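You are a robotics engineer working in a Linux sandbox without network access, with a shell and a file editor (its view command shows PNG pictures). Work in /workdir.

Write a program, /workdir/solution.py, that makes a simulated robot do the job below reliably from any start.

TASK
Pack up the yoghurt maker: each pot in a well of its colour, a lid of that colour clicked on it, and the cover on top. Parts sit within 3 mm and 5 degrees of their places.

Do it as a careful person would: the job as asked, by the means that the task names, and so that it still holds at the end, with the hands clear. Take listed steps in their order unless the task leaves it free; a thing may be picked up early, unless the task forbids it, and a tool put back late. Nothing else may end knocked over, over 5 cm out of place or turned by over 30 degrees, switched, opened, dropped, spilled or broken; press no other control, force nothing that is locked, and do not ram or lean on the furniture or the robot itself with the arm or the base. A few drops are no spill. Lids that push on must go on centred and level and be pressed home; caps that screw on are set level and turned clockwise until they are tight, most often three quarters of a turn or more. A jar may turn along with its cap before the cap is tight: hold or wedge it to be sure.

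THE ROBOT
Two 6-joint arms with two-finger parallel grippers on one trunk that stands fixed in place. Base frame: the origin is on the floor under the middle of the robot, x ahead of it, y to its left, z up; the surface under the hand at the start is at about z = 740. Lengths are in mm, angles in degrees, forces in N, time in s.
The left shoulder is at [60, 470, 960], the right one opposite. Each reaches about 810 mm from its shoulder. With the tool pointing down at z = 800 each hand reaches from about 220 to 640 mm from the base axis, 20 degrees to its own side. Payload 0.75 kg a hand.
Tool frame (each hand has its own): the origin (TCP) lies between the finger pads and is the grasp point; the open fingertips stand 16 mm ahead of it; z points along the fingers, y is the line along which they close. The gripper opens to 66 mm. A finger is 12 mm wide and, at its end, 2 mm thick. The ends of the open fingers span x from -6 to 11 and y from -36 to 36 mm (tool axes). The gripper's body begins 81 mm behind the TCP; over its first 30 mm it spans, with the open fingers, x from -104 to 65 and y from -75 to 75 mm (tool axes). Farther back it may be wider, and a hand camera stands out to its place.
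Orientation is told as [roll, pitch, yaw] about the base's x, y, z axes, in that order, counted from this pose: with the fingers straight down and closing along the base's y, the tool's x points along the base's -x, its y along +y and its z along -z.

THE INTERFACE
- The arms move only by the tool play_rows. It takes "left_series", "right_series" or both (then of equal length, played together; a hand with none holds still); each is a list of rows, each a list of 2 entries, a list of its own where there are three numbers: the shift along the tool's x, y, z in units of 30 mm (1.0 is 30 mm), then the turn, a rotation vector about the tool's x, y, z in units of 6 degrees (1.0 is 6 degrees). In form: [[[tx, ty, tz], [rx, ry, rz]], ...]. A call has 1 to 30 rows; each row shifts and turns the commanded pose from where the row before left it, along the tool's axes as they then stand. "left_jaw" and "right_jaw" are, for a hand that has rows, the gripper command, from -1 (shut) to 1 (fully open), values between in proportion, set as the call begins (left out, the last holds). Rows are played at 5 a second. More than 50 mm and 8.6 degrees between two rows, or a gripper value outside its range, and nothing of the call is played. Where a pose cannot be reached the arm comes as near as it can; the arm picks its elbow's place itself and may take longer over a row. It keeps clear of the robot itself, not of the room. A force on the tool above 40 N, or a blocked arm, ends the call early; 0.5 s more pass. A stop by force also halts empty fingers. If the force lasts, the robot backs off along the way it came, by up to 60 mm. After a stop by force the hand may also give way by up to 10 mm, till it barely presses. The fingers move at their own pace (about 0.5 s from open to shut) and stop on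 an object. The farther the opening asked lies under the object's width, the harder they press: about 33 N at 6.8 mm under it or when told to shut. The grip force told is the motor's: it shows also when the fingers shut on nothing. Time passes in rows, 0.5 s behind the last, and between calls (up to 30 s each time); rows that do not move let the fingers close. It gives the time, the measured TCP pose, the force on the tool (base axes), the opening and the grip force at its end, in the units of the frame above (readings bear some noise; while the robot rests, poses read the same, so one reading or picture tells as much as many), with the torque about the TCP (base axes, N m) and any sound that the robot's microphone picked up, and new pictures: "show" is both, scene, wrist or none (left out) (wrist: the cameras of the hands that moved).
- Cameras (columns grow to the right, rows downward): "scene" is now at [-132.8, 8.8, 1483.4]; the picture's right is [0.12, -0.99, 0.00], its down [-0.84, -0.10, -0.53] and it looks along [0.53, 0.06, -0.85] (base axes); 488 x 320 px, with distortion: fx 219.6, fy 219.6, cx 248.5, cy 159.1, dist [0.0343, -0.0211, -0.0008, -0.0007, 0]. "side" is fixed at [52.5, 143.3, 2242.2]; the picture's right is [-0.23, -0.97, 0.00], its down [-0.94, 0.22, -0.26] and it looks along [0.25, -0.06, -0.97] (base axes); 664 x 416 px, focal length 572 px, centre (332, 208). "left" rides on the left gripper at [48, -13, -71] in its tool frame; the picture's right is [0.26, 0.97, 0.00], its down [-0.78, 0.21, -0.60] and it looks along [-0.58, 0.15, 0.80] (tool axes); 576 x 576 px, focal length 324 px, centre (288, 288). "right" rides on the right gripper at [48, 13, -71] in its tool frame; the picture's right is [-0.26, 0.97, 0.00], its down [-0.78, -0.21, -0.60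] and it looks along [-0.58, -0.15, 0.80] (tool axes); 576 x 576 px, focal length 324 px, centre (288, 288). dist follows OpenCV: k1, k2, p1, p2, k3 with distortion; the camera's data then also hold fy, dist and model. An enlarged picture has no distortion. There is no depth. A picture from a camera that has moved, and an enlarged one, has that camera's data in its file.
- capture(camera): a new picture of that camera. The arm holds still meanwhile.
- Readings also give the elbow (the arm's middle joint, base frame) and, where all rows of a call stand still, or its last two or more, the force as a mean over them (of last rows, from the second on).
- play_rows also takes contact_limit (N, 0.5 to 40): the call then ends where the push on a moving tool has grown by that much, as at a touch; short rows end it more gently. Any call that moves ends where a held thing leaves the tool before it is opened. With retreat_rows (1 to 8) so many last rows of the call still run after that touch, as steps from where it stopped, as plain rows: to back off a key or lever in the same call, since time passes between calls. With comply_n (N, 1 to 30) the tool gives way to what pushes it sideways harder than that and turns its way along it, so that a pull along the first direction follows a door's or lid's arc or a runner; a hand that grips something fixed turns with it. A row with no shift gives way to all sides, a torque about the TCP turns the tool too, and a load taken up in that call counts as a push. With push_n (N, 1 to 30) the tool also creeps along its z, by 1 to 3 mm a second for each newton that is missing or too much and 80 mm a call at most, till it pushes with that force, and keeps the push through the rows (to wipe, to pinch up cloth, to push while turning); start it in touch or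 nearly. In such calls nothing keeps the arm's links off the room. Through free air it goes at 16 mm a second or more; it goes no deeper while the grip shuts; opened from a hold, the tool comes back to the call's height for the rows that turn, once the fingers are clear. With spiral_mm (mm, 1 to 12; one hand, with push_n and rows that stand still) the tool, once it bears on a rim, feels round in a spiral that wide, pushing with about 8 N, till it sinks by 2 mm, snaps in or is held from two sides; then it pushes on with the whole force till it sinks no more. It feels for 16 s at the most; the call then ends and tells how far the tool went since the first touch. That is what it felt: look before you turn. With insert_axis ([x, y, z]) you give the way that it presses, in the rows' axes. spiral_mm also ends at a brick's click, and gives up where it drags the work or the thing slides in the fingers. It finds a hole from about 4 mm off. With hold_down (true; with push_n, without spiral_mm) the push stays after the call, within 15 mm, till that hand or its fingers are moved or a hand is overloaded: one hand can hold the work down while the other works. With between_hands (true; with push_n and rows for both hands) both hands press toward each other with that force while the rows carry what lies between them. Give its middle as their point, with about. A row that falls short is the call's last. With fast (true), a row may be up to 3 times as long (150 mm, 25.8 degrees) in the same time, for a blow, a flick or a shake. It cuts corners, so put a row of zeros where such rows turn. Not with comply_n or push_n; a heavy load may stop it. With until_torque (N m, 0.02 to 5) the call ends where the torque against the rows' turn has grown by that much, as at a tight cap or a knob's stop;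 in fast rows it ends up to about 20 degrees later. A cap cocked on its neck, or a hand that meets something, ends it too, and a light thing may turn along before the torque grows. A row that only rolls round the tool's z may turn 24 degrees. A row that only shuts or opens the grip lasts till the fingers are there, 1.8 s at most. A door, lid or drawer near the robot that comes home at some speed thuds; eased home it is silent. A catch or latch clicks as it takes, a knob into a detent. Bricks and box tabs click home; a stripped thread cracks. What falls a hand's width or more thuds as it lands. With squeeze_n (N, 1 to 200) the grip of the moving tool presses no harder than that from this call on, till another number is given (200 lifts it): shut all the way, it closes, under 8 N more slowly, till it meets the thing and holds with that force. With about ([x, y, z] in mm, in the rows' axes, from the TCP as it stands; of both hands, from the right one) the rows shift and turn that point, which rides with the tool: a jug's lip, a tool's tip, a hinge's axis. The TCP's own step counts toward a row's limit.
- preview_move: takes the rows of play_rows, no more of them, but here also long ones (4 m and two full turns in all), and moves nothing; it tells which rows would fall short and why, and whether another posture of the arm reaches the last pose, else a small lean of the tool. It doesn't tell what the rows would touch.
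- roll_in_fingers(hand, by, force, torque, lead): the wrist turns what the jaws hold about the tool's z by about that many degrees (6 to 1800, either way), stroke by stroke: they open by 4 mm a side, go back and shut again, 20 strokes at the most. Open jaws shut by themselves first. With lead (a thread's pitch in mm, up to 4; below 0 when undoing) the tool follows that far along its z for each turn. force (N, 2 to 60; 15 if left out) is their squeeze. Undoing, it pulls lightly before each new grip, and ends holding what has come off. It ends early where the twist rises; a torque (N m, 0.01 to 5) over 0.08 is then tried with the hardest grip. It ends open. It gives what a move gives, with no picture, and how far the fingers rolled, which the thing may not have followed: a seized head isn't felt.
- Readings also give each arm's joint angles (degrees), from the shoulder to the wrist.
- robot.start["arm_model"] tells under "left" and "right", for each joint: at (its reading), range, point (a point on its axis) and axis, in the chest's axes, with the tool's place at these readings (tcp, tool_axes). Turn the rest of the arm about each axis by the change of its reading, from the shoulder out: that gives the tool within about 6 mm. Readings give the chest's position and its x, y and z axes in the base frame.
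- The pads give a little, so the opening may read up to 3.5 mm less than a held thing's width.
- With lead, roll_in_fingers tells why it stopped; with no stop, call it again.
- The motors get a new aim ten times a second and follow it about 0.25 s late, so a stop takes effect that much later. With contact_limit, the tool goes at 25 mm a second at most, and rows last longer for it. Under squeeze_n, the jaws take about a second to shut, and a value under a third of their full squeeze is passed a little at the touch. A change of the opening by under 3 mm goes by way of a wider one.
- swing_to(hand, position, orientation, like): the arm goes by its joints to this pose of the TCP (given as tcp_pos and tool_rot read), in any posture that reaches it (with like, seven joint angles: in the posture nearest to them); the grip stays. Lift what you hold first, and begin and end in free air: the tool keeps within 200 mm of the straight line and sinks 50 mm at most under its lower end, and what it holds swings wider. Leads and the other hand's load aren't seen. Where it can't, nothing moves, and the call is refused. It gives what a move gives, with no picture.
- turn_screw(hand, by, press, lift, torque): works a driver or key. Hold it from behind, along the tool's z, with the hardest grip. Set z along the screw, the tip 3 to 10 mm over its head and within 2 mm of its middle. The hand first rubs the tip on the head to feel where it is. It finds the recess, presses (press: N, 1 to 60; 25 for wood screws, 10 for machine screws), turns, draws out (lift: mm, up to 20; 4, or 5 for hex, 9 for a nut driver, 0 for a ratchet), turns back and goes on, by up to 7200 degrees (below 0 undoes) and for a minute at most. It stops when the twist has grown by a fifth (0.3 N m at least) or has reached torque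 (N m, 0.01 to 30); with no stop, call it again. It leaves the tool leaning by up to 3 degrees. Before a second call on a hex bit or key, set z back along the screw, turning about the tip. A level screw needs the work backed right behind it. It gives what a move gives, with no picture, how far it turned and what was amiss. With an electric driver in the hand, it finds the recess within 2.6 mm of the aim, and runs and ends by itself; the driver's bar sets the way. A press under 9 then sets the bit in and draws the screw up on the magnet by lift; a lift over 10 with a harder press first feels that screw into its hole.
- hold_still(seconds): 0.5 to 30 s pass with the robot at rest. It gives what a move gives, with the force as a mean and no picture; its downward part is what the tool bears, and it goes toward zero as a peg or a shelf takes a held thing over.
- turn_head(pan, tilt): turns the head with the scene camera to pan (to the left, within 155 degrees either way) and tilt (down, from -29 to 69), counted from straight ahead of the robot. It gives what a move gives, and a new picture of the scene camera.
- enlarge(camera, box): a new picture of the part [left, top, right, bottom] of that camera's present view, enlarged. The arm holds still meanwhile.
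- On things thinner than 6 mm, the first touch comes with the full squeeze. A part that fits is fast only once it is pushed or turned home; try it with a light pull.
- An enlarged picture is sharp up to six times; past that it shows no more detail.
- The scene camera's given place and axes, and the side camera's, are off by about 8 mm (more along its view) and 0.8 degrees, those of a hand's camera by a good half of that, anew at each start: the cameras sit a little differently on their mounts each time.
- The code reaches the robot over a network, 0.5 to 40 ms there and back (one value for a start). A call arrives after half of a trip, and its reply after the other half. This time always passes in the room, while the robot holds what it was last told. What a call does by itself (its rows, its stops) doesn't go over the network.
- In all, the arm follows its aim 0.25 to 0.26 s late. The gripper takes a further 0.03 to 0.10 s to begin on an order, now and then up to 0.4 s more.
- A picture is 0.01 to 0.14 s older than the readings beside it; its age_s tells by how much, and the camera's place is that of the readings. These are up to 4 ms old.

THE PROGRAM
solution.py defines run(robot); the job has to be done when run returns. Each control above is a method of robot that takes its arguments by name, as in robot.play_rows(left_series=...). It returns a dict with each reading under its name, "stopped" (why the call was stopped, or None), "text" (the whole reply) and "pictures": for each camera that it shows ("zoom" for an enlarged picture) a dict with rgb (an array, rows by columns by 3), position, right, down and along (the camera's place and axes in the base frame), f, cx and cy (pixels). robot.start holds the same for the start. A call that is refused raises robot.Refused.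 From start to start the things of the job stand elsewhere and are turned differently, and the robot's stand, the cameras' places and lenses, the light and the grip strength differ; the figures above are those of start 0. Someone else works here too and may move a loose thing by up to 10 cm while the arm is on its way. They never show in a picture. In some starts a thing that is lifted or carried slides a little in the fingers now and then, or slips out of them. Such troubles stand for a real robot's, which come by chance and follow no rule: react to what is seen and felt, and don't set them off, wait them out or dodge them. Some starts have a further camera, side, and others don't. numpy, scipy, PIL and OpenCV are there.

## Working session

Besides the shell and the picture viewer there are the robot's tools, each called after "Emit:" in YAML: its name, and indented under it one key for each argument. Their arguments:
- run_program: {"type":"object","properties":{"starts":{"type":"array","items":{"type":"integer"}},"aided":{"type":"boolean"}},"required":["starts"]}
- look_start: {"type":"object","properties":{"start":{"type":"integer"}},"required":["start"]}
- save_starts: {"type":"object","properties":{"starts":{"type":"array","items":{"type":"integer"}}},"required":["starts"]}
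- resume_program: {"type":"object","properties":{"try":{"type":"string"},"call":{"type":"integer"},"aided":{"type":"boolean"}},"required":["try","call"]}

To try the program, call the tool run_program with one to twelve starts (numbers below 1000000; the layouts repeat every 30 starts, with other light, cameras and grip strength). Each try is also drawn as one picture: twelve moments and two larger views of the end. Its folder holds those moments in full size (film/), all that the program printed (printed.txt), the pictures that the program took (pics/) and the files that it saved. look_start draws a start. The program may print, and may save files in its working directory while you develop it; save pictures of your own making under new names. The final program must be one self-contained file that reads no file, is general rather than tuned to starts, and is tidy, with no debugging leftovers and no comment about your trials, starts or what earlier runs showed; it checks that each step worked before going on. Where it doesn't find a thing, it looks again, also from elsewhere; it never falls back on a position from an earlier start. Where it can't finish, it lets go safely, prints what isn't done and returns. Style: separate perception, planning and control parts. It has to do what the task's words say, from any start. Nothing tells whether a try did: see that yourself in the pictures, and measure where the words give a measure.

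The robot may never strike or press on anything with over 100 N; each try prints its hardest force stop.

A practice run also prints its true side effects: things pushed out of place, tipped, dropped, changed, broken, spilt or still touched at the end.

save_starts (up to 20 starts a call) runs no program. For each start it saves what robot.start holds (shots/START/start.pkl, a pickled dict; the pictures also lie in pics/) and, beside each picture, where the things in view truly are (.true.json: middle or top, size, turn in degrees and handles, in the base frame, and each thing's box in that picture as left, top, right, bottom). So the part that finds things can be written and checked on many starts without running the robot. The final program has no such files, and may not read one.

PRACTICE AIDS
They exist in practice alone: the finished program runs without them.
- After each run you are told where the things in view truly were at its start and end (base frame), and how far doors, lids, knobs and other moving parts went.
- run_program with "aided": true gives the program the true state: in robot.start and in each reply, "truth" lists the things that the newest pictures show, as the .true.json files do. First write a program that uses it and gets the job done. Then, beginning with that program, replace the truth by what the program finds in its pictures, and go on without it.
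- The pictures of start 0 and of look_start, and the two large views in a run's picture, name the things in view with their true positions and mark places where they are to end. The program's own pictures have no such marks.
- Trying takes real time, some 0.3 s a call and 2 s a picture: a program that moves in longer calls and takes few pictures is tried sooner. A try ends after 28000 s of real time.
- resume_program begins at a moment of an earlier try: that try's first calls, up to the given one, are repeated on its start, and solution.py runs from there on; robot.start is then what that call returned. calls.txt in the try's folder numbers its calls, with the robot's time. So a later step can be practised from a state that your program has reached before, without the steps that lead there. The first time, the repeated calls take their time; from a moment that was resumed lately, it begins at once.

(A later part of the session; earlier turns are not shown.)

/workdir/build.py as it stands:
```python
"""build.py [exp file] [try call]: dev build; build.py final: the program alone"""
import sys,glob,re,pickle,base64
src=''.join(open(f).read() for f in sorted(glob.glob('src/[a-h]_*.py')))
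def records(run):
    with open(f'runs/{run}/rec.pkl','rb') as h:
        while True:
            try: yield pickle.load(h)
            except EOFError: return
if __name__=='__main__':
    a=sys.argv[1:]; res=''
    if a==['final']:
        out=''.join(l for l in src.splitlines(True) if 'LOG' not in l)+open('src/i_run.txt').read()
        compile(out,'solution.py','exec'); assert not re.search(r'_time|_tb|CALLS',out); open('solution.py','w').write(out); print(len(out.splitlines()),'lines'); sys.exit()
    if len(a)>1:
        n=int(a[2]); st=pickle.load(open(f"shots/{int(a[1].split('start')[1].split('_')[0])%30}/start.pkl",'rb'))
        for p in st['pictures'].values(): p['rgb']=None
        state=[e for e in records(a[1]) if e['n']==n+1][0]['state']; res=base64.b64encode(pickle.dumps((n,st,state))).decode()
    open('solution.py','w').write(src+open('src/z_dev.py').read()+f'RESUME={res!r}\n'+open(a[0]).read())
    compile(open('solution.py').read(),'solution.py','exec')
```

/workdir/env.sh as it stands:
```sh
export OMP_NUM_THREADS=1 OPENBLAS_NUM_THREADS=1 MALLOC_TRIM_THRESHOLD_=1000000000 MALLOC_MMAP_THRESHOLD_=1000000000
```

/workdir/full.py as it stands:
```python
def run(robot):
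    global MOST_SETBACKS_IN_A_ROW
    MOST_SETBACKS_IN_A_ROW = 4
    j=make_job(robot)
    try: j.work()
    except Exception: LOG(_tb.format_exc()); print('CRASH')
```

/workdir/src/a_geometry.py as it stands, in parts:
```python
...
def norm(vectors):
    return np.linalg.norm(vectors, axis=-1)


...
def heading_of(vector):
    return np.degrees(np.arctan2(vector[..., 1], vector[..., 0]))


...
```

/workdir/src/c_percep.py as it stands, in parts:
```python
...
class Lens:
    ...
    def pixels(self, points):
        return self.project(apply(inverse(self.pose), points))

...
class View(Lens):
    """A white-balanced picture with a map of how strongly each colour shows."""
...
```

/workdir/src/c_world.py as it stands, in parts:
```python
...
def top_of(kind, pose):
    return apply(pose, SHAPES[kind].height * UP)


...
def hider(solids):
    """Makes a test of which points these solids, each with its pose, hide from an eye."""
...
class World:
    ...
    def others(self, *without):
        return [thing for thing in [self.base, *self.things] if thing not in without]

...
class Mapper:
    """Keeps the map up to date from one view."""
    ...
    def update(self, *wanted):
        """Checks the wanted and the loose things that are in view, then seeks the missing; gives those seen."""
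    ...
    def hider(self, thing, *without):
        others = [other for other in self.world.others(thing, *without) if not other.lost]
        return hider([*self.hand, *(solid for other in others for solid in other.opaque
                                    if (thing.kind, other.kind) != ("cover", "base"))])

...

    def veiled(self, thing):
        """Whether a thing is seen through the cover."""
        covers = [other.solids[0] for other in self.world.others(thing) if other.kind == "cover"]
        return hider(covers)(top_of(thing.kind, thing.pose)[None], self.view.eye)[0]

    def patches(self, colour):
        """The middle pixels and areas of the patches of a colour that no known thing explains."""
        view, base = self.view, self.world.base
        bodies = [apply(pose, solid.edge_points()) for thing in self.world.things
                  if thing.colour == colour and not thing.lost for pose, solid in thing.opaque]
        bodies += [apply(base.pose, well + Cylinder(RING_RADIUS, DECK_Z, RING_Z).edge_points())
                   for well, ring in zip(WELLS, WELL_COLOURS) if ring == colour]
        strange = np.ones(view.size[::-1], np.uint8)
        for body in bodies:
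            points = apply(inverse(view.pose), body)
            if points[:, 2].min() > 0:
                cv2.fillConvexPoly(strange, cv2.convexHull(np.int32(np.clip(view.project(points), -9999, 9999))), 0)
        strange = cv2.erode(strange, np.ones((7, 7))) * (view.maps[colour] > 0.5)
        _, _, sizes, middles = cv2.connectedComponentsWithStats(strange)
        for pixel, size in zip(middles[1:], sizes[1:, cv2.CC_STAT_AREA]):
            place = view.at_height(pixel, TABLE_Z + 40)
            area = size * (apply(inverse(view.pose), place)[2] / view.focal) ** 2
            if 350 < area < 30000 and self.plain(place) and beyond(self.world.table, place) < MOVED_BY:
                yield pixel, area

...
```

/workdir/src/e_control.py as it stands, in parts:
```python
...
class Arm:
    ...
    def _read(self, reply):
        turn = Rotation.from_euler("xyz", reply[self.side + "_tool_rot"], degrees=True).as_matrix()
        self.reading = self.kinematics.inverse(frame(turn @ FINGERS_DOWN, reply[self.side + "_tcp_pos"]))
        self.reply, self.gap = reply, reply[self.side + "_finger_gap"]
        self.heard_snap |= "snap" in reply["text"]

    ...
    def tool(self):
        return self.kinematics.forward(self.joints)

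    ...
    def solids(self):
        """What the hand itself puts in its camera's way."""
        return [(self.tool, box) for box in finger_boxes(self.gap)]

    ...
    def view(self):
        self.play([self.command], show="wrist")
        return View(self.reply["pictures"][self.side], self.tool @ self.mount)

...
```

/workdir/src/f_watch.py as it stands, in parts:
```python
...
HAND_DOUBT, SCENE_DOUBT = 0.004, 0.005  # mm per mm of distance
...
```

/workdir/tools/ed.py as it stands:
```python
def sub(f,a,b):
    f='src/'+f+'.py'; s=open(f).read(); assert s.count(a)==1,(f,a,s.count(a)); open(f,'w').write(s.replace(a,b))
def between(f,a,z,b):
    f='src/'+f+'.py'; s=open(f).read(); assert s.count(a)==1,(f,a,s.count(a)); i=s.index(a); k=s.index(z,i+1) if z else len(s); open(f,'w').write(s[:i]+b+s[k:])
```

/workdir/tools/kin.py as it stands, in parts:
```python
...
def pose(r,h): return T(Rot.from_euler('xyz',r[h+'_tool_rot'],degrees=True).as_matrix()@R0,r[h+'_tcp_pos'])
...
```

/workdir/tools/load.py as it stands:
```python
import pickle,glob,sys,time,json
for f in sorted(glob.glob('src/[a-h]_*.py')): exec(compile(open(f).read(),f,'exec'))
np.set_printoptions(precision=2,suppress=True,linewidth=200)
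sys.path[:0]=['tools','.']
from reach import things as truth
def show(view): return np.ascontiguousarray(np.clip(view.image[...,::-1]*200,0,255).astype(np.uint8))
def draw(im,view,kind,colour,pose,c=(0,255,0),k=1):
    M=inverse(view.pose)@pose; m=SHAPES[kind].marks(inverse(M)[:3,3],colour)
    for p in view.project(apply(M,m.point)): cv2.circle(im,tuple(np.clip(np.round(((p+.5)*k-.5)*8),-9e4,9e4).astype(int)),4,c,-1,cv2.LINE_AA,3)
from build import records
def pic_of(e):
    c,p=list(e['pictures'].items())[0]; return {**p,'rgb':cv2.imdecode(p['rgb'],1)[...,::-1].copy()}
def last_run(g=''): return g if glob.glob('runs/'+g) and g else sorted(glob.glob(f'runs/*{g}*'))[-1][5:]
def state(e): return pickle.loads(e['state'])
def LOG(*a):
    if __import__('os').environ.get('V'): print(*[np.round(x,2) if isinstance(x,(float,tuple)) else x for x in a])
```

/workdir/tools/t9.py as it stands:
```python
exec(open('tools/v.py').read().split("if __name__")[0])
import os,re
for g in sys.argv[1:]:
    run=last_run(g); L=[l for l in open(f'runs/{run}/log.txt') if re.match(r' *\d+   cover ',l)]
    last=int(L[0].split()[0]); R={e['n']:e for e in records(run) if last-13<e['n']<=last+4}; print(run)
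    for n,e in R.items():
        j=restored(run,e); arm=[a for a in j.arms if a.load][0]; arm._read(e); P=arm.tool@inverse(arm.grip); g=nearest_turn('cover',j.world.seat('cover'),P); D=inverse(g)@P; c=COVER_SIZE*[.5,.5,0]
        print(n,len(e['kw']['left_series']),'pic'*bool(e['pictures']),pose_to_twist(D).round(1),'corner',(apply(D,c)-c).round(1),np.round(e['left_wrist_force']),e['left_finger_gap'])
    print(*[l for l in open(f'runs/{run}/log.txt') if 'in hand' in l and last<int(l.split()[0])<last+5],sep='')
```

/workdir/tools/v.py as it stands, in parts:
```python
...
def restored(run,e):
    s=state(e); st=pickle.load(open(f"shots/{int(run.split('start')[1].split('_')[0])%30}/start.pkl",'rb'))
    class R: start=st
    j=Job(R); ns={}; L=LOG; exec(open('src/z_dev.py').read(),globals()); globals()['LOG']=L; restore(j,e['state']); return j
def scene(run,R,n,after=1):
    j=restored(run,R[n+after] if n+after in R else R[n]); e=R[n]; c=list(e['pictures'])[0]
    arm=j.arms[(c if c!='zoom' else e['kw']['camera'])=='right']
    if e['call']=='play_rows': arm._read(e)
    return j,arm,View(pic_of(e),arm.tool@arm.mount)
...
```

View /workdir/views/a.png

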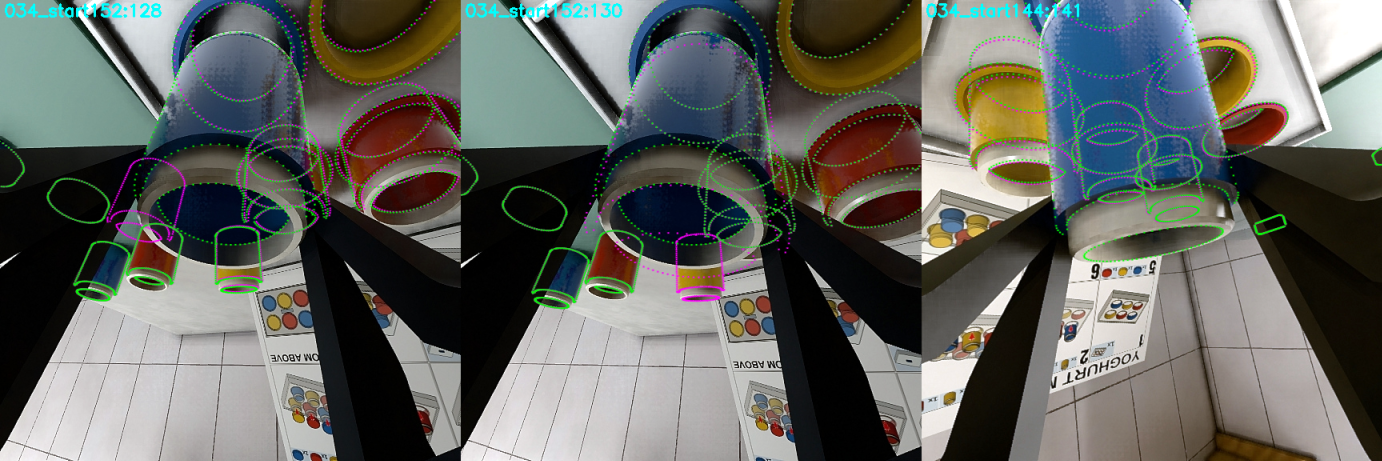

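```bash
cd /workdir && . ./env.sh; cat > /tmp/e.py <<'EOF'
exec(open('tools/ed.py').read())
between('c_world','    def veiled(self, thing):','    def patches(self','''    def veiled(self, thing):
        """Whether a thing is seen through the cover, or is a part that stands behind the load."""
        screens = [other.solids[0] for other in self.world.others(thing)
                   if other.kind == "cover" or (other.held and thing.kind != "base")]
        return hider(screens)(np.array([thing.middle, top_of(thing.kind, thing.pose)]), self.view.eye).any()

''')
EOF
python /tmp/e.py; cat > /tmp/q.py <<'EOF'
exec(open('tools/v.py').read().split("if __name__")[0])
for g,n in (('034_start152',130),('033_start140',140),('033_start140',116)):
    run=last_run(g); R={e['n']:e for e in records(run) if n<=e['n']<=n+1}
    e=R[n]; j=restored(run,R[n+1]); arm=j.arms[list(e['pictures'])[0]=='right']; arm._read(e); w=j.world
    for t in w.others(): t.lost=False
    Mapper(w,View(pic_of(e),arm.tool@arm.mount),HAND_DOUBT,arm.solids).update(w.base); print(g,n,[str(t) for t in w.others() if t.lost])
EOF
python /tmp/q.py; python build.py full.py
```

```text
034_start152 130 ['yellow pot']
033_start140 140 ['blue pot']
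033_start140 116 []
```

Emit:
run_program:
  starts: [154,155,156,157,158,159,160,161,162,163,164,165]

```text
start 154: the program ran to its end; ended at 756 s after 410 calls; force stops 0; side effects: none; picture: runs/035_start154/film.png
truly, at the start (base frame, mm): yoghurt maker base middle [483.0, 38.0, 767.0], turned 179.0 degrees; yoghurt pot middle [519.0, -475.0, 774.0], turned 76.0 degrees; yoghurt pot middle [739.0, -218.0, 774.0], turned -5.0 degrees; yoghurt pot middle [308.0, 133.0, 774.0], turned 27.0 degrees; yoghurt pot middle [514.0, -388.0, 774.0], turned 52.0 degrees; yoghurt pot middle [607.0, -351.0, 779.0], turned -1.0 degrees; yoghurt pot middle [426.0, -268.0, 782.0], turned -45.0 degrees; clear cover middle [524.0, 380.0, 790.0], turned 82.0 degrees; pot lid middle [373.0, 371.0, 756.0], turned -92.0 degrees; pot lid middle [456.0, 193.0, 748.0], turned 28.0 degrees; pot lid middle [363.0, 534.0, 752.0], turned -50.0 degrees; pot lid middle [429.0, -112.0, 756.0], turned -47.0 degrees; pot lid middle [330.0, -191.0, 756.0], turned 114.0 degrees; pot lid middle [368.0, 295.0, 756.0], turned 79.0 degrees; parts board middle [449.0, -210.0, 744.0], turned -90.0 degrees; parts board middle [478.0, 367.0, 744.0], turned -92.0 degrees
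truly, at the end (base frame, mm): yoghurt maker base middle [483.0, 38.0, 767.0], turned 179.0 degrees; yoghurt pot middle [553.0, 76.0, 796.0], turned 80.0 degrees; yoghurt pot middle [484.0, 77.0, 796.0], turned 47.0 degrees; yoghurt pot middle [552.0, -2.0, 796.0], turned 3.0 degrees; yoghurt pot middle [413.0, 79.0, 796.0], turned 118.0 degrees; yoghurt pot middle [483.0, 0.0, 796.0], turned 22.0 degrees; yoghurt pot middle [412.0, 0.0, 796.0], turned -20.0 degrees; clear cover middle [482.0, 39.0, 828.0], turned 179.0 degrees; pot lid middle [553.0, 76.0, 830.0], turned -161.0 degrees; pot lid middle [484.0, 77.0, 830.0], turned -102.0 degrees; pot lid middle [413.0, 79.0, 830.0], turned 1.0 degrees; pot lid middle [552.0, -2.0, 830.0], turned -127.0 degrees; pot lid middle [483.0, 0.0, 830.0], turned 156.0 degrees; pot lid middle [412.0, 0.0, 830.0], turned 46.0 degrees

start 155: the program ran to its end; ended at 756 s after 407 calls; force stops 0; side effects: none; picture: runs/035_start155/film.png
truly, at the start (base frame, mm): yoghurt maker base middle [469.0, 80.0, 767.0], turned -90.0 degrees; yoghurt pot middle [318.0, -195.0, 782.0], turned -11.0 degrees; yoghurt pot middle [633.0, -75.0, 774.0], turned -33.0 degrees; yoghurt pot middle [428.0, -243.0, 782.0], turned 2.0 degrees; yoghurt pot middle [463.0, -368.0, 779.0], turned 57.0 degrees; yoghurt pot middle [572.0, -172.0, 782.0], turned 121.0 degrees; yoghurt pot middle [628.0, 81.0, 774.0], turned 94.0 degrees; clear cover middle [523.0, 421.0, 789.0], turned 88.0 degrees; pot lid middle [349.0, 418.0, 756.0], turned 174.0 degrees; pot lid middle [411.0, -127.0, 756.0], turned -20.0 degrees; pot lid middle [361.0, 496.0, 756.0], turned 94.0 degrees; pot lid middle [614.0, -347.0, 752.0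], turned 173.0 degrees; pot lid middle [315.0, 23.0, 748.0], turned 90.0 degrees; pot lid middle [309.0, 242.0, 755.0], turned -86.0 degrees; parts board middle [434.0, 370.0, 744.0], turned -88.0 degrees; parts board middle [449.0, -210.0, 744.0], turned -90.0 degrees
truly, at the end (base frame, mm): yoghurt maker base middle [469.0, 80.0, 767.0], turned -90.0 degrees; yoghurt pot middle [507.0, 81.0, 796.0], turned -15.0 degrees; yoghurt pot middle [431.0, 80.0, 796.0], turned 10.0 degrees; yoghurt pot middle [429.0, 10.0, 796.0], turned 23.0 degrees; yoghurt pot middle [508.0, 149.0, 796.0], turned 137.0 degrees; yoghurt pot middle [430.0, 151.0, 796.0], turned 140.0 degrees; yoghurt pot middle [508.0, 11.0, 796.0], turned 81.0 degrees; clear cover middle [469.0, 80.0, 828.0], turned 90.0 degrees; pot lid middle [430.0, 151.0, 830.0], turned 142.0 degrees; pot lid middle [431.0, 80.0, 830.0], turned -38.0 degrees; pot lid middle [429.0, 10.0, 830.0], turned 7.0 degrees; pot lid middle [508.0, 149.0, 830.0], turned 175.0 degrees; pot lid middle [507.0, 81.0, 830.0], turned 78.0 degrees; pot lid middle [508.0, 11.0, 830.0], turned -21.0 degrees

start 156: the program ran to its end; ended at 895 s after 458 calls; force stops 0; side effects: none; picture: runs/035_start156/film.png
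truly, at the start (base frame, mm): yoghurt maker base middle [469.0, 188.0, 767.0], turned -92.0 degrees; yoghurt pot middle [620.0, 19.0, 778.0], turned 180.0 degrees; yoghurt pot middle [574.0, -58.0, 782.0], turned -156.0 degrees; yoghurt pot middle [667.0, -180.0, 774.0], turned 104.0 degrees; yoghurt pot middle [425.0, -106.0, 782.0], turned -4.0 degrees; yoghurt pot middle [457.0, -223.0, 782.0], turned -17.0 degrees; yoghurt pot middle [588.0, -314.0, 774.0], turned 97.0 degrees; clear cover middle [534.0, 548.0, 790.0], turned 69.0 degrees; pot lid middle [352.0, 436.0, 756.0], turned 119.0 degrees; pot lid middle [461.0, -7.0, 756.0], turned -38.0 degrees; pot lid middle [316.0, 599.0, 754.0], turned 31.0 degrees; pot lid middle [337.0, -36.0, 756.0], turned 162.0 degrees; pot lid middle [358.0, -237.0, 756.0], turned -78.0 degrees; pot lid middle [315.0, 210.0, 748.0], turned 14.0 degrees; parts board middle [449.0, -110.0, 744.0], turned -90.0 degrees
truly, at the end (base frame, mm): yoghurt maker base middle [469.0, 188.0, 767.0], turned -92.0 degrees; yoghurt pot middle [432.0, 258.0, 796.0], turned -130.0 degrees; yoghurt pot middle [430.0, 189.0, 796.0], turned -117.0 degrees; yoghurt pot middle [510.0, 258.0, 796.0], turned 179.0 degrees; yoghurt pot middle [428.0, 119.0, 796.0], turned 30.0 degrees; yoghurt pot middle [508.0, 188.0, 796.0], turned -10.0 degrees; yoghurt pot middle [505.0, 117.0, 796.0], turned 165.0 degrees; clear cover middle [468.0, 189.0, 828.0], turned -92.0 degrees; pot lid middle [508.0, 188.0, 830.0], turned 95.0 degrees; pot lid middle [430.0, 189.0, 830.0], turned -5.0 degrees; pot lid middle [510.0, 258.0, 830.0], turned 29.0 degrees; pot lid middle [428.0, 119.0, 830.0], turned 180.0 degrees; pot lid middle [432.0, 258.0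, 830.0], turned -74.0 degrees; pot lid middle [505.0, 117.0, 830.0], turned 1.0 degrees; parts board middle [449.0, 470.0, 744.0], turned -90.0 degrees

start 157: the program ran to its end; ended at 803 s after 444 calls; force stops 0; side effects: none; picture: runs/035_start157/film.png
truly, at the start (base frame, mm): yoghurt maker base middle [469.0, 80.0, 767.0], turned -90.0 degrees; yoghurt pot middle [495.0, -494.0, 774.0], turned -55.0 degrees; yoghurt pot middle [721.0, -306.0, 774.0], turned -87.0 degrees; yoghurt pot middle [324.0, 60.0, 774.0], turned 91.0 degrees; yoghurt pot middle [560.0, -110.0, 782.0], turned 169.0 degrees; yoghurt pot middle [606.0, -464.0, 774.0], turned 114.0 degrees; yoghurt pot middle [521.0, -206.0, 782.0], turned -96.0 degrees; clear cover middle [525.0, 447.0, 789.0], turned -14.0 degrees; pot lid middle [335.0, 343.0, 756.0], turned -87.0 degrees; pot lid middle [312.0, -126.0, 756.0], turned 106.0 degrees; pot lid middle [317.0, 536.0, 752.0], turned -12.0 degrees; pot lid middle [351.0, -210.0, 756.0], turned -90.0 degrees; pot lid middle [399.0, -299.0, 756.0], turned 160.0 degrees; pot lid middle [310.0, 223.0, 753.0], turned 170.0 degrees; parts board middle [449.0, -210.0, 744.0], turned -90.0 degrees
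truly, at the end (base frame, mm): yoghurt maker base middle [469.0, 80.0, 767.0], turned -90.0 degrees; yoghurt pot middle [508.0, 80.0, 796.0], turned -57.0 degrees; yoghurt pot middle [429.0, 80.0, 796.0], turned -45.0 degrees; yoghurt pot middle [430.0, 10.0, 796.0], turned 77.0 degrees; yoghurt pot middle [508.0, 150.0, 796.0], turned -168.0 degrees; yoghurt pot middle [430.0, 150.0, 796.0], turned 175.0 degrees; yoghurt pot middle [509.0, 10.0, 796.0], turned -78.0 degrees; clear cover middle [469.0, 80.0, 828.0], turned -90.0 degrees; pot lid middle [508.0, 80.0, 830.0], turned -143.0 degrees; pot lid middle [509.0, 10.0, 830.0], turned 128.0 degrees; pot lid middle [508.0, 150.0, 830.0], turned -55.0 degrees; pot lid middle [430.0, 10.0, 830.0], turned -50.0 degrees; pot lid middle [430.0, 150.0, 830.0], turned -96.0 degrees; pot lid middle [429.0, 80.0, 830.0], turned 179.0 degrees

start 158: the program ran to its end; ended at 846 s after 448 calls; force stops 0; side effects: none; picture: runs/035_start158/film.png
truly, at the start (base frame, mm): yoghurt maker base middle [519.0, 230.0, 767.0], turned -90.0 degrees; yoghurt pot middle [520.0, 25.0, 782.0], turned 64.0 degrees; yoghurt pot middle [375.0, -266.0, 774.0], turned -17.0 degrees; yoghurt pot middle [530.0, -262.0, 774.0], turned 142.0 degrees; yoghurt pot middle [607.0, -79.0, 782.0], turned 92.0 degrees; yoghurt pot middle [643.0, 27.0, 782.0], turned -84.0 degrees; yoghurt pot middle [380.0, 94.0, 780.0], turned 161.0 degrees; clear cover middle [621.0, 572.0, 788.0], turned -89.0 degrees; pot lid middle [537.0, 815.0, 748.0], turned 118.0 degrees; pot lid middle [361.0, 235.0, 748.0], turned -109.0 degrees; pot lid middle [366.0, 599.0, 756.0], turned 9.0 degrees; pot lid middle [517.0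, -80.0, 756.0], turned 133.0 degrees; pot lid middle [371.0, -142.0, 756.0], turned 37.0 degrees; pot lid middle [388.0, 439.0, 756.0], turned -46.0 degrees; parts board middle [499.0, -60.0, 744.0], turned -90.0 degrees
truly, at the end (base frame, mm): yoghurt maker base middle [519.0, 230.0, 767.0], turned -90.0 degrees; yoghurt pot middle [559.0, 230.0, 796.0], turned 72.0 degrees; yoghurt pot middle [480.0, 231.0, 796.0], turned -112.0 degrees; yoghurt pot middle [480.0, 160.0, 796.0], turned -166.0 degrees; yoghurt pot middle [557.0, 300.0, 796.0], turned 119.0 degrees; yoghurt pot middle [479.0, 300.0, 796.0], turned -28.0 degrees; yoghurt pot middle [558.0, 160.0, 796.0], turned 137.0 degrees; clear cover middle [518.0, 230.0, 828.0], turned 90.0 degrees; pot lid middle [559.0, 230.0, 830.0], turned 36.0 degrees; pot lid middle [480.0, 231.0, 830.0], turned -100.0 degrees; pot lid middle [480.0, 160.0, 830.0], turned -81.0 degrees; pot lid middle [557.0, 300.0, 830.0], turned -170.0 degrees; pot lid middle [479.0, 300.0, 830.0], turned 48.0 degrees; pot lid middle [558.0, 160.0, 830.0], turned -100.0 degrees
Setback: the left hand has come down on something.

start 159: the program ran to its end; ended at 733 s after 397 calls; force stops 0; side effects: none; picture: runs/035_start159/film.png
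truly, at the start (base frame, mm): yoghurt maker base middle [442.0, 194.0, 767.0], turned -178.0 degrees; yoghurt pot middle [634.0, 55.0, 774.0], turned 7.0 degrees; yoghurt pot middle [631.0, 167.0, 774.0], turned -41.0 degrees; yoghurt pot middle [558.0, -165.0, 782.0], turned 88.0 degrees; yoghurt pot middle [668.0, -353.0, 774.0], turned -90.0 degrees; yoghurt pot middle [715.0, -123.0, 774.0], turned 78.0 degrees; yoghurt pot middle [411.0, -321.0, 774.0], turned 6.0 degrees; clear cover middle [496.0, 503.0, 790.0], turned 94.0 degrees; pot lid middle [320.0, 488.0, 756.0], turned 83.0 degrees; pot lid middle [442.0, -190.0, 756.0], turned -104.0 degrees; pot lid middle [307.0, 593.0, 754.0], turned -105.0 degrees; pot lid middle [538.0, -23.0, 756.0], turned -54.0 degrees; pot lid middle [348.0, -152.0, 756.0], turned 79.0 degrees; pot lid middle [361.0, 351.0, 756.0], turned -123.0 degrees; parts board middle [449.0, -110.0, 744.0], turned -90.0 degrees
truly, at the end (base frame, mm): yoghurt maker base middle [442.0, 194.0, 767.0], turned -178.0 degrees; yoghurt pot middle [510.0, 236.0, 796.0], turned 47.0 degrees; yoghurt pot middle [440.0, 234.0, 796.0], turned -35.0 degrees; yoghurt pot middle [513.0, 157.0, 796.0], turned 128.0 degrees; yoghurt pot middle [371.0, 232.0, 796.0], turned -1.0 degrees; yoghurt pot middle [443.0, 155.0, 796.0], turned 36.0 degrees; yoghurt pot middle [374.0, 154.0, 796.0], turned 138.0 degrees; clear cover middle [443.0, 195.0, 828.0], turned 2.0 degrees; pot lid middle [510.0, 236.0, 830.0], turned 41.0 degrees; pot lid middle [374.0, 154.0, 830.0], turned 11.0 degrees; pot lid middle [513.0, 157.0, 830.0], turned -156.0 degrees; pot lid middle [371.0, 232.0, 830.0], turned -6.0 degrees; pot lid middle [443.0, 155.0, 830.0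], turned 124.0 degrees; pot lid middle [440.0, 234.0, 830.0], turned 166.0 degrees; parts board middle [450.0, 467.0, 744.0], turned -87.0 degrees

start 160: the program ran to its end; ended at 653 s after 353 calls; force stops 0; side effects: none; picture: runs/035_start160/film.png
truly, at the start (base frame, mm): yoghurt maker base middle [471.0, 386.0, 767.0], turned -89.0 degrees; yoghurt pot middle [688.0, 70.0, 774.0], turned 161.0 degrees; yoghurt pot middle [455.0, -23.0, 782.0], turned 128.0 degrees; yoghurt pot middle [611.0, 170.0, 779.0], turned -5.0 degrees; yoghurt pot middle [361.0, -6.0, 782.0], turned 103.0 degrees; yoghurt pot middle [610.0, 75.0, 780.0], turned 105.0 degrees; yoghurt pot middle [456.0, 66.0, 782.0], turned -104.0 degrees; clear cover middle [558.0, 714.0, 790.0], turned -173.0 degrees; pot lid middle [344.0, 670.0, 756.0], turned -90.0 degrees; pot lid middle [321.0, 288.0, 748.0], turned -21.0 degrees; pot lid middle [344.0, 762.0, 756.0], turned -90.0 degrees; pot lid middle [374.0, 181.0, 756.0], turned 166.0 degrees; pot lid middle [357.0, -160.0, 748.0], turned 103.0 degrees; pot lid middle [391.0, 898.0, 748.0], turned -10.0 degrees; parts board middle [449.0, 90.0, 744.0], turned -90.0 degrees; parts board middle [449.0, 670.0, 744.0], turned -90.0 degrees
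truly, at the end (base frame, mm): yoghurt maker base middle [471.0, 386.0, 767.0], turned -89.0 degrees; yoghurt pot middle [431.0, 456.0, 796.0], turned -119.0 degrees; yoghurt pot middle [432.0, 386.0, 796.0], turned 146.0 degrees; yoghurt pot middle [434.0, 316.0, 796.0], turned -47.0 degrees; yoghurt pot middle [510.0, 456.0, 796.0], turned 109.0 degrees; yoghurt pot middle [510.0, 387.0, 796.0], turned 23.0 degrees; yoghurt pot middle [510.0, 317.0, 796.0], turned -77.0 degrees; clear cover middle [471.0, 387.0, 828.0], turned 90.0 degrees; pot lid middle [510.0, 387.0, 830.0], turned -157.0 degrees; pot lid middle [510.0, 317.0, 830.0], turned -16.0 degrees; pot lid middle [434.0, 316.0, 830.0], turned -159.0 degrees; pot lid middle [510.0, 456.0, 830.0], turned 178.0 degrees; pot lid middle [431.0, 456.0, 830.0], turned 87.0 degrees; pot lid middle [432.0, 386.0, 830.0], turned -56.0 degrees

start 161: the program ran to its end; ended at 693 s after 385 calls; force stops 0; side effects: none; picture: runs/035_start161/film.png
truly, at the start (base frame, mm): yoghurt maker base middle [457.0, 228.0, 767.0], turned -89.0 degrees; yoghurt pot middle [398.0, -280.0, 774.0], turned 120.0 degrees; yoghurt pot middle [658.0, -93.0, 774.0], turned -103.0 degrees; yoghurt pot middle [620.0, 114.0, 774.0], turned -139.0 degrees; yoghurt pot middle [380.0, 49.0, 782.0], turned 96.0 degrees; yoghurt pot middle [302.0, 160.0, 774.0], turned -6.0 degrees; yoghurt pot middle [525.0, 49.0, 782.0], turned 177.0 degrees; clear cover middle [516.0, 606.0, 789.0], turned 91.0 degrees; pot lid middle [370.0, 806.0, 748.0], turned -25.0 degrees; pot lid middle [416.0, -31.0, 756.0], turned -161.0 degrees; pot lid middle [431.0, 404.0, 756.0], turned 87.0 degrees; pot lid middle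 [501.0, -39.0, 756.0], turned -19.0 degrees; pot lid middle [331.0, -161.0, 756.0], turned 176.0 degrees; pot lid middle [352.0, 418.0, 756.0], turned -88.0 degrees; parts board middle [449.0, -60.0, 744.0], turned -90.0 degrees; parts board middle [453.0, 514.0, 744.0], turned -88.0 degrees
truly, at the end (base frame, mm): yoghurt maker base middle [457.0, 228.0, 767.0], turned -89.0 degrees; yoghurt pot middle [417.0, 298.0, 796.0], turned 158.0 degrees; yoghurt pot middle [418.0, 228.0, 796.0], turned -92.0 degrees; yoghurt pot middle [495.0, 299.0, 796.0], turned -159.0 degrees; yoghurt pot middle [419.0, 158.0, 796.0], turned 118.0 degrees; yoghurt pot middle [496.0, 229.0, 796.0], turned -3.0 degrees; yoghurt pot middle [497.0, 158.0, 796.0], turned -177.0 degrees; clear cover middle [458.0, 228.0, 828.0], turned -89.0 degrees; pot lid middle [496.0, 229.0, 830.0], turned -53.0 degrees; pot lid middle [418.0, 228.0, 830.0], turned -140.0 degrees; pot lid middle [419.0, 158.0, 830.0], turned 96.0 degrees; pot lid middle [495.0, 299.0, 830.0], turned -2.0 degrees; pot lid middle [417.0, 298.0, 830.0], turned -172.0 degrees; pot lid middle [497.0, 158.0, 830.0], turned -123.0 degrees; parts board middle [453.0, 514.0, 744.0], turned -88.0 degrees

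start 162: the program ran to its end; ended at 782 s after 430 calls; force stops 0; side effects: none; picture: runs/035_start162/film.png
truly, at the start (base frame, mm): yoghurt maker base middle [508.0, 57.0, 767.0], turned 173.0 degrees; yoghurt pot middle [539.0, -371.0, 779.0], turned -31.0 degrees; yoghurt pot middle [521.0, -232.0, 782.0], turned -134.0 degrees; yoghurt pot middle [321.0, 59.0, 774.0], turned 66.0 degrees; yoghurt pot middle [538.0, -458.0, 774.0], turned -101.0 degrees; yoghurt pot middle [660.0, -340.0, 774.0], turned -161.0 degrees; yoghurt pot middle [579.0, -142.0, 782.0], turned -87.0 degrees; clear cover middle [534.0, 286.0, 789.0], turned 174.0 degrees; pot lid middle [321.0, 175.0, 748.0], turned -10.0 degrees; pot lid middle [432.0, -301.0, 756.0], turned -14.0 degrees; pot lid middle [375.0, 611.0, 748.0], turned 176.0 degrees; pot lid middle [454.0, -102.0, 756.0], turned -76.0 degrees; pot lid middle [321.0, -93.0, 756.0], turned 52.0 degrees; pot lid middle [438.0, 458.0, 756.0], turned 168.0 degrees; parts board middle [449.0, -210.0, 744.0], turned -90.0 degrees; parts board middle [449.0, 370.0, 744.0], turned -90.0 degrees
truly, at the end (base frame, mm): yoghurt maker base middle [508.0, 57.0, 767.0], turned 173.0 degrees; yoghurt pot middle [583.0, 87.0, 796.0], turned 3.0 degrees; yoghurt pot middle [512.0, 97.0, 796.0], turned -100.0 degrees; yoghurt pot middle [572.0, 10.0, 796.0], turned 66.0 degrees; yoghurt pot middle [442.0, 105.0, 796.0], turned 36.0 degrees; yoghurt pot middle [503.0, 19.0, 796.0], turned -130.0 degrees; yoghurt pot middle [434.0, 27.0, 796.0], turned -77.0 degrees; clear cover middle [506.0, 58.0, 832.0], turned 173.0 degrees; pot lid middle [503.0, 19.0, 830.0], turned -68.0 degrees; pot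 lid middle [434.0, 27.0, 830.0], turned 46.0 degrees; pot lid middle [442.0, 105.0, 830.0], turned 139.0 degrees; pot lid middle [572.0, 10.0, 830.0], turned -156.0 degrees; pot lid middle [583.0, 87.0, 830.0], turned 70.0 degrees; pot lid middle [512.0, 97.0, 830.0], turned 161.0 degrees
Setback: the red pot is not where it was.

start 163: the program ran to its end; ended at 858 s after 462 calls; force stops 0; side effects: none; picture: runs/035_start163/film.png
truly, at the start (base frame, mm): yoghurt maker base middle [471.0, 79.0, 767.0], turned -90.0 degrees; yoghurt pot middle [449.0, -302.0, 782.0], turned -90.0 degrees; yoghurt pot middle [319.0, -263.0, 782.0], turned 152.0 degrees; yoghurt pot middle [449.0, -118.0, 782.0], turned -90.0 degrees; yoghurt pot middle [608.0, -366.0, 778.0], turned -116.0 degrees; yoghurt pot middle [465.0, -215.0, 782.0], turned 7.0 degrees; yoghurt pot middle [636.0, -89.0, 774.0], turned -15.0 degrees; clear cover middle [497.0, 370.0, 790.0], turned -90.0 degrees; pot lid middle [331.0, 392.0, 756.0], turned -35.0 degrees; pot lid middle [351.0, -148.0, 756.0], turned -33.0 degrees; pot lid middle [329.0, 494.0, 756.0], turned 134.0 degrees; pot lid middle [418.0, -435.0, 748.0], turned 149.0 degrees; pot lid middle [648.0, -271.0, 748.0], turned -135.0 degrees; pot lid middle [353.0, 261.0, 756.0], turned 157.0 degrees; parts board middle [449.0, -210.0, 744.0], turned -90.0 degrees
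truly, at the end (base frame, mm): yoghurt maker base middle [471.0, 79.0, 767.0], turned -90.0 degrees; yoghurt pot middle [431.0, 149.0, 796.0], turned -103.0 degrees; yoghurt pot middle [431.0, 78.0, 796.0], turned 17.0 degrees; yoghurt pot middle [433.0, 8.0, 796.0], turned -82.0 degrees; yoghurt pot middle [509.0, 149.0, 796.0], turned -74.0 degrees; yoghurt pot middle [511.0, 78.0, 796.0], turned -6.0 degrees; yoghurt pot middle [510.0, 10.0, 796.0], turned -3.0 degrees; clear cover middle [470.0, 80.0, 828.0], turned -90.0 degrees; pot lid middle [511.0, 78.0, 830.0], turned -110.0 degrees; pot lid middle [431.0, 78.0, 830.0], turned -107.0 degrees; pot lid middle [433.0, 8.0, 830.0], turned 128.0 degrees; pot lid middle [509.0, 149.0, 830.0], turned -142.0 degrees; pot lid middle [431.0, 149.0, 830.0], turned -60.0 degrees; pot lid middle [510.0, 10.0, 830.0], turned 86.0 degrees

start 164: the program ran to its end; ended at 1226 s after 508 calls; force stops 0; side effects: none; picture: runs/035_start164/film.png
truly, at the start (base frame, mm): yoghurt maker base middle [469.0, 80.0, 767.0], turned -90.0 degrees; yoghurt pot middle [534.0, -105.0, 782.0], turned 155.0 degrees; yoghurt pot middle [621.0, 71.0, 774.0], turned 161.0 degrees; yoghurt pot middle [579.0, -197.0, 782.0], turned -2.0 degrees; yoghurt pot middle [467.0, -220.0, 782.0], turned -160.0 degrees; yoghurt pot middle [621.0, -101.0, 774.0], turned 116.0 degrees; yoghurt pot middle [322.0, -5.0, 774.0], turned 77.0 degrees; clear cover middle [566.0, 437.0, 788.0], turned 82.0 degrees; pot lid middle [347.0, 374.0, 756.0], turned -93.0 degrees; pot lid middle [317.0, 93.0, 748.0], turned 36.0 degrees; pot lid middle [364.0, 504.0, 756.0], turned 178.0 degrees; pot lid middle [653.0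, -469.0, 748.0], turned 74.0 degrees; pot lid middle [390.0, -352.0, 756.0], turned 20.0 degrees; pot lid middle [628.0, 152.0, 748.0], turned -96.0 degrees; parts board middle [449.0, -210.0, 744.0], turned -90.0 degrees; parts board middle [452.0, 369.0, 744.0], turned -93.0 degrees
truly, at the end (base frame, mm): yoghurt maker base middle [469.0, 80.0, 767.0], turned -90.0 degrees; yoghurt pot middle [508.0, 81.0, 796.0], turned -159.0 degrees; yoghurt pot middle [429.0, 80.0, 796.0], turned 150.0 degrees; yoghurt pot middle [507.0, 150.0, 796.0], turned 17.0 degrees; yoghurt pot middle [430.0, 11.0, 796.0], turned -139.0 degrees; yoghurt pot middle [431.0, 150.0, 796.0], turned 124.0 degrees; yoghurt pot middle [508.0, 9.0, 796.0], turned 83.0 degrees; clear cover middle [566.0, 437.0, 788.0], turned 82.0 degrees; pot lid middle [508.0, 81.0, 830.0], turned -46.0 degrees; pot lid middle [508.0, 9.0, 830.0], turned 16.0 degrees; pot lid middle [430.0, 11.0, 830.0], turned 111.0 degrees; pot lid middle [507.0, 150.0, 830.0], turned 118.0 degrees; pot lid middle [390.0, -352.0, 756.0], turned 20.0 degrees; pot lid middle [429.0, 80.0, 830.0], turned -113.0 degrees
Setback: the red lid does not sit in its place.

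start 165: the program ran to its end; ended at 866 s after 474 calls; force stops 0; side effects: none; picture: runs/035_start165/film.png
truly, at the start (base frame, mm): yoghurt maker base middle [581.0, 225.0, 767.0], turned -93.0 degrees; yoghurt pot middle [695.0, -98.0, 774.0], turned -148.0 degrees; yoghurt pot middle [525.0, 34.0, 782.0], turned -115.0 degrees; yoghurt pot middle [508.0, -158.0, 782.0], turned 27.0 degrees; yoghurt pot middle [594.0, -152.0, 782.0], turned -90.0 degrees; yoghurt pot middle [377.0, 155.0, 774.0], turned -153.0 degrees; yoghurt pot middle [420.0, -191.0, 782.0], turned -110.0 degrees; clear cover middle [607.0, 582.0, 789.0], turned -94.0 degrees; pot lid middle [379.0, 304.0, 748.0], turned -67.0 degrees; pot lid middle [441.0, 38.0, 756.0], turned -108.0 degrees; pot lid middle [385.0, 616.0, 756.0], turned 115.0 degrees; pot lid middle [428.0, -72.0, 756.0], turned -110.0 degrees; pot lid middle [679.0, -266.0, 748.0], turned 139.0 degrees; pot lid middle [401.0, 516.0, 756.0], turned -166.0 degrees; parts board middle [499.0, -60.0, 744.0], turned -90.0 degrees
truly, at the end (base frame, mm): yoghurt maker base middle [581.0, 225.0, 767.0], turned -93.0 degrees; yoghurt pot middle [547.0, 296.0, 796.0], turned -137.0 degrees; yoghurt pot middle [617.0, 152.0, 796.0], turned -101.0 degrees; yoghurt pot middle [623.0, 293.0, 796.0], turned 67.0 degrees; yoghurt pot middle [538.0, 157.0, 796.0], turned -33.0 degrees; yoghurt pot middle [619.0, 223.0, 796.0], turned -154.0 degrees; yoghurt pot middle [542.0, 227.0, 796.0], turned -10.0 degrees; clear cover middle [580.0, 226.0, 828.0], turned 87.0 degrees; pot lid middle [619.0, 223.0, 830.0], turned -124.0 degrees; pot lid middle [617.0, 152.0, 830.0], turned -99.0 degrees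; pot lid middle [623.0, 293.0, 830.0], turned 53.0 degrees; pot lid middle [538.0, 157.0, 830.0], turned -86.0 degrees; pot lid middle [547.0, 296.0, 830.0], turned -135.0 degrees; pot lid middle [542.0, 227.0, 830.0], turned 149.0 degrees
```

```bash
cd /workdir && . ./env.sh; ./L 035_start162 190 | tail -14; python tools/t9.py 035_start162; ./L 035_start164 150 | awk '$1>=330' | head -70
```

```text
396   look 0.3s 0 UNSEEN base
398   settled 1 [-0.24  0.76 -0.65]
406   cover [-0.03 -0.59  0.26  3.44  1.44  2.51]
408   in hand [ 0.01  0.76 -0.02 -0.65  0.12 -0.28] (0.78 0.83) 13.80
408     lids [[0.9, 0.4, -0.6], [-1.0, 0.3, 0.4]]
408   look 0.3s 0 UNSEEN base
410   in hand [ 0.02 -0.14 -0.14  0.17 -0.04 -0.1 ] (0.78 0.84) 13.80
410     lids [[0.8, 0.3, -0.4], [-0.6, -0.0, -0.1]]
410   look 0.4s 0 UNSEEN base
414   settled 3 [ 0.79 -0.43 -1.6 ]
424   cover [-0.09 -0.27  0.2   1.07  0.63  2.21]
429   look 0.2s 1 cover [-1.  -0.6 -0. ]
429   left [  -0.03    0.03 -179.92    0.21   -0.03    2.18] True
430 END []
035_start162
394 1 pic [ 0.4  0.7 -0.3 -3.4  0.2 65.6] corner [-2.9 -0.4 64.8] [-8. 11. -3.] 13.9
395 5  [ 0.2  0.4  0.3 -0.4  0.6 36.6] corner [-0.8  1.2 36.1] [ 10. -12.  -2.] 13.9
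396 1 pic [ 0.2  0.4  0.3 -0.5  0.6 36.7] corner [-0.9  1.2 36.2] [ 12. -10.  -2.] 13.9
397 4  [-0.3 -0.6  0.1  2.1 -0.9 23.3] corner [ 1.9 -0.7 23.9] [ 0. -1.  0.] 13.8
398 2  [ 0.1  0.1 -0.1 -0.3  0.7 19.3] corner [-0.3  0.6 19.2] [-4.  4. -2.] 13.8
399 5  [-2.7  2.7 -0.1 -5.2 -5.1 22.9] corner [-5.2 -5.7 13.2] [-6.  4. -2.] 13.8
400 6  [-3.1  2.7  0.  -5.5 -5.9 13.4] corner [-5.8 -6.2  3.2] [0. 1. 1.] 13.8
401 8  [-3.2  2.9 -0.5  0.   0.6 10.9] corner [ 0.5 -0.7  0. ] [-3.  1. -0.] 13.8
402 5  [-2.1  1.5 -0.5  2.5  0.6  8.7] corner [ 3.1 -0.5  2.5] [ 1. -2.  1.] 13.8
403 6  [-0.3 -0.2  0.   2.3  1.1  3.4] corner [2.3 1.1 3.3] [ 1. -1.  3.] 13.8
404 5  [-0.1 -0.5  0.2  3.2  1.6  2.5] corner [2.8 2.  3.3] [ 3. -2.  6.] 13.8
405 5  [-0.  -0.6  0.3  3.3  1.7  2.5] corner [2.9 2.3 3.7] [-2.  4.  8.] 13.8
406 2  [-0.  -0.6  0.3  3.4  1.4  2.5] corner [3.  2.  3.7] [ 2. -2.  5.] 13.8
407 8  [ 0.1 -0.   0.1 -1.2  1.1 66. ] corner [-1.4  1.4 66.2] [ 2. -1. -6.] 13.8
408 1 pic [ 0.1 -0.   0.1 -0.9  0.7 66.9] corner [-1.1  1.  67.1] [ 0. -0. -5.] 13.8
409 5  [-0.6 -0.2 -0.   0.9 -1.8 48.9] corner [ 1.  -1.9 48.4] [ 6. -6. -1.] 13.8
410 1 pic [-0.6 -0.2 -0.   0.8 -1.8 48.8] corner [ 0.9 -1.9 48.3] [ 7. -7.  0.] 13.8
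408   in hand [ 0.01  0.76 -0.02 -0.65  0.12 -0.28] (0.78 0.83) 13.80
410   in hand [ 0.02 -0.14 -0.14  0.17 -0.04 -0.1 ] (0.78 0.84) 13.80

330   look 0.1s 1 blue lid [ 7.4 -3.6 -2.7]
333   look 0.1s 1 blue lid [-0.4  0.2  0.4]
336   gap 55.70 [1.7  0.35 0.16] [ 650.34 -472.78  737.23] 0.01
339   in hand [ 0.   -1.12  0.    1.31  0.37  0.98] (0.83 0.94) 55.80
339   look 0.0s 0
343   settled 3 [0.56 0.08 1.11]
351   look 0.3s 2 blue lid [ 0.1  1.  -1.1]
351 MOVE left blue lid 2 False 2.18 15.00
354   look 0.2s 2 blue lid [ 2.  -0.9 -0.3]
357   look 0.1s 1 blue lid [-0.2 -0.6  0.4]
360   gap 55.60 [ 0.62 -1.18  0.53] [321.44  51.02 740.  ] 0.02
362   in hand [ 0.12 -0.51  0.    0.72  0.22 -0.  ] (0.79 0.83) 55.60
362   look 0.1s 1 base [-0.8  1.5 -0.8]
364   in hand [ 0.08 -0.38  0.    0.07  0.04 -0.16] (0.77 0.83) 55.60
364   look 0.1s 1 base [-0.5 -0.2 -0.1]
368   settled 3 [-0.31  0.33 -0.94]
369   enter [-0.01 -0.89  4.86]
371   pressed 14 [-1.46  0.42 -0.75] True
376   look 0.2s 3 blue lid [ 0.4  0.4 -0.3]
376   left [-0.    0.   54.61  0.61  0.8   0.  ] True
376 MOVE left yellow lid 4 False 20.02 20.00
378   look 0.1s 1 yellow lid [-1.8  0.1  1.7]
381   look 0.1s 1 yellow lid [ 0.1 -0.4  0.7]
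383   gap 55.80 [ 0.31 -1.21 -0.44] [629.89 148.28 739.36] 0.03
385   in hand [ 0.11 -0.08 -0.    0.23  0.06  0.82] (0.80 0.70) 55.80
385   look 0.1s 1 base [ 0.4 -0.7  0.7]
387   in hand [ 0.07 -0.64  0.    0.27  0.12 -0.12] (0.80 0.85) 55.80
387   look 0.2s 1 base [-0.3 -0.3  0.1]
390   settled 2 [ 0.64 -0.17  0.86]
391   enter [-1.15  0.57  0.82]
393   pressed 14 [-0.98  1.13 -0.09] True
398   look 0.2s 2 yellow lid [ 0.4  0.9 -0.1]
398   left [ 0.   -0.   44.13  1.2   0.2   0.  ] True
398 MOVE right red lid None ([ 380. -120.  748.] 0.00) 9.88 -20.00
401   look 0.1s 1 red lid [0.8 1.1 2.2]
401 MOVE right red lid None ([320.  60. 740.] 0.00) 9.09 15.00
403   look 0.1s 1 red lid [ 0.9 -1.3 -1.7] tilt 17
403 MOVE right red lid None ([ 380. -120.  748.] 0.00) 9.84 -20.00
405   look 0.1s 1 red lid [-0.6  1.2  1.8]
405 MOVE right red lid None ([320.  60. 740.] 0.00) 9.09 15.00
407   look 0.1s 1 red lid [ 0.5 -1.1 -2. ] tilt 16
407 MOVE right red lid None ([ 380. -120.  748.] 0.00) 9.84 -20.00
409   look 0.1s 1 red lid [-0.8  1.   1.7]
409 MOVE right red lid None ([320.  60. 740.] 0.00) 9.11 15.00
411   look 0.1s 1 red lid [ 0.6 -1.1 -1.6] tilt 16
411 MOVE right red lid None ([ 380. -120.  748.] 0.00) 9.84 -20.00
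413   look 0.1s 1 red lid [-0.4  1.   1.8]
413 MOVE right red lid None ([320.  60. 740.] 0.00) 9.10 15.00
415   look 0.1s 1 red lid [ 0.5 -1.  -1.9] tilt 17
415 MOVE right red lid None ([ 380. -120.  748.] 0.00) 9.84 -20.00
417   look 0.1s 1 red lid [-0.7  1.2  2.1]
417 MOVE right red lid None ([320.  60. 740.] 0.00) 9.10 15.00
419   look 0.1s 1 red lid [ 0.7 -1.2 -1.9] tilt 17
419 MOVE right red lid None ([ 380. -120.  748.] 0.00) 9.85 -20.00
421   look 0.1s 1 red lid [-0.8  1.2  1.7]
421 MOVE right red lid None ([320.  60. 740.] 0.00) 9.11 15.00
423   look 0.1s 1 red lid [ 0.8 -1.1 -1.8] tilt 17
423 MOVE right red lid None ([ 380. -120.  748.] 0.00) 9.85 -20.00
425   look 0.1s 1 red lid [-0.5  1.1  1.7]
425 MOVE right red lid None ([320.  60. 740.] 0.00) 9.10 15.00
427   look 0.1s 1 red lid [ 0.6 -1.2 -1.6] tilt 17
427 MOVE right red lid None ([ 380. -120.  748.] 0.00) 9.85 -20.00
429   look 0.1s 1 red lid [-0.4  1.5  1.7]
429 MOVE right red lid None ([320.  60. 740.] 0.00) 9.08 15.00
431   look 0.1s 1 red lid [ 0.2 -1.2 -1.5] tilt 16
431 MOVE right red lid None ([ 380. -120.  748.] 0.00) 9.84 -20.00
433   look 0.1s 1 red lid [-0.4  1.   1.7]
433 MOVE right red lid None ([320.  60. 740.] 0.00) 9.09 15.00
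435   look 0.1s 1 red lid [ 0.5 -1.3 -1.9] tilt 16
435 MOVE right red lid None ([ 380. -120.  748.] 0.00) 9.84 -20.00
```

```bash
cd /workdir && . ./env.sh; cat tools/t9.py; cat > /tmp/q.py <<'EOF'
exec(open('tools/v.py').read().split("if __name__")[0])
ims=[]
for g,n in (('035_start164',403),('035_start164',405),('035_start162',410),('035_start162',429)):
    run=last_run(g); R={e['n']:e for e in records(run) if n<=e['n']<=n+1}
    j,arm,v=scene(run,R,n); im=show(v)
    if '164' in g:
        t=min(j.world.things,key=lambda t:norm(t.middle-arm.tool[:3,3])); c=v.pixels(t.middle).astype(int); raw=im.copy(); draw(im,v,t.kind,t.colour,t.pose)
        crop=lambda a:cv2.resize(cv2.getRectSubPix(a,(200,200),tuple(map(float,c))),(288,288))
        im=np.vstack([crop(raw),crop(im)])
    else: print(heading_of(j.world.base.pose[:3,0]),j.world.base.pose[:3,3])
    ims.append(im)
cv2.imwrite('views/a.png',np.hstack(ims))
EOF
python /tmp/q.py
```

```text
exec(open('tools/v.py').read().split("if __name__")[0])
import os,re
for g in sys.argv[1:]:
    run=last_run(g); L=[l for l in open(f'runs/{run}/log.txt') if re.match(r' *\d+   cover ',l)]
    last=int(L[0].split()[0]); R={e['n']:e for e in records(run) if last-13<e['n']<=last+4}; print(run)
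    for n,e in R.items():
        j=restored(run,e); arm=[a for a in j.arms if a.load][0]; arm._read(e); P=arm.tool@inverse(arm.grip); g=nearest_turn('cover',j.world.seat('cover'),P); D=inverse(g)@P; c=COVER_SIZE*[.5,.5,0]
        print(n,len(e['kw']['left_series']),'pic'*bool(e['pictures']),pose_to_twist(D).round(1),'corner',(apply(D,c)-c).round(1),np.round(e['left_wrist_force']),e['left_finger_gap'])
    print(*[l for l in open(f'runs/{run}/log.txt') if 'in hand' in l and last<int(l.split()[0])<last+5],sep='')
173.35166183494732 [505.54  56.44 740.12]
173.35166183494732 [505.54  56.44 740.12]
```

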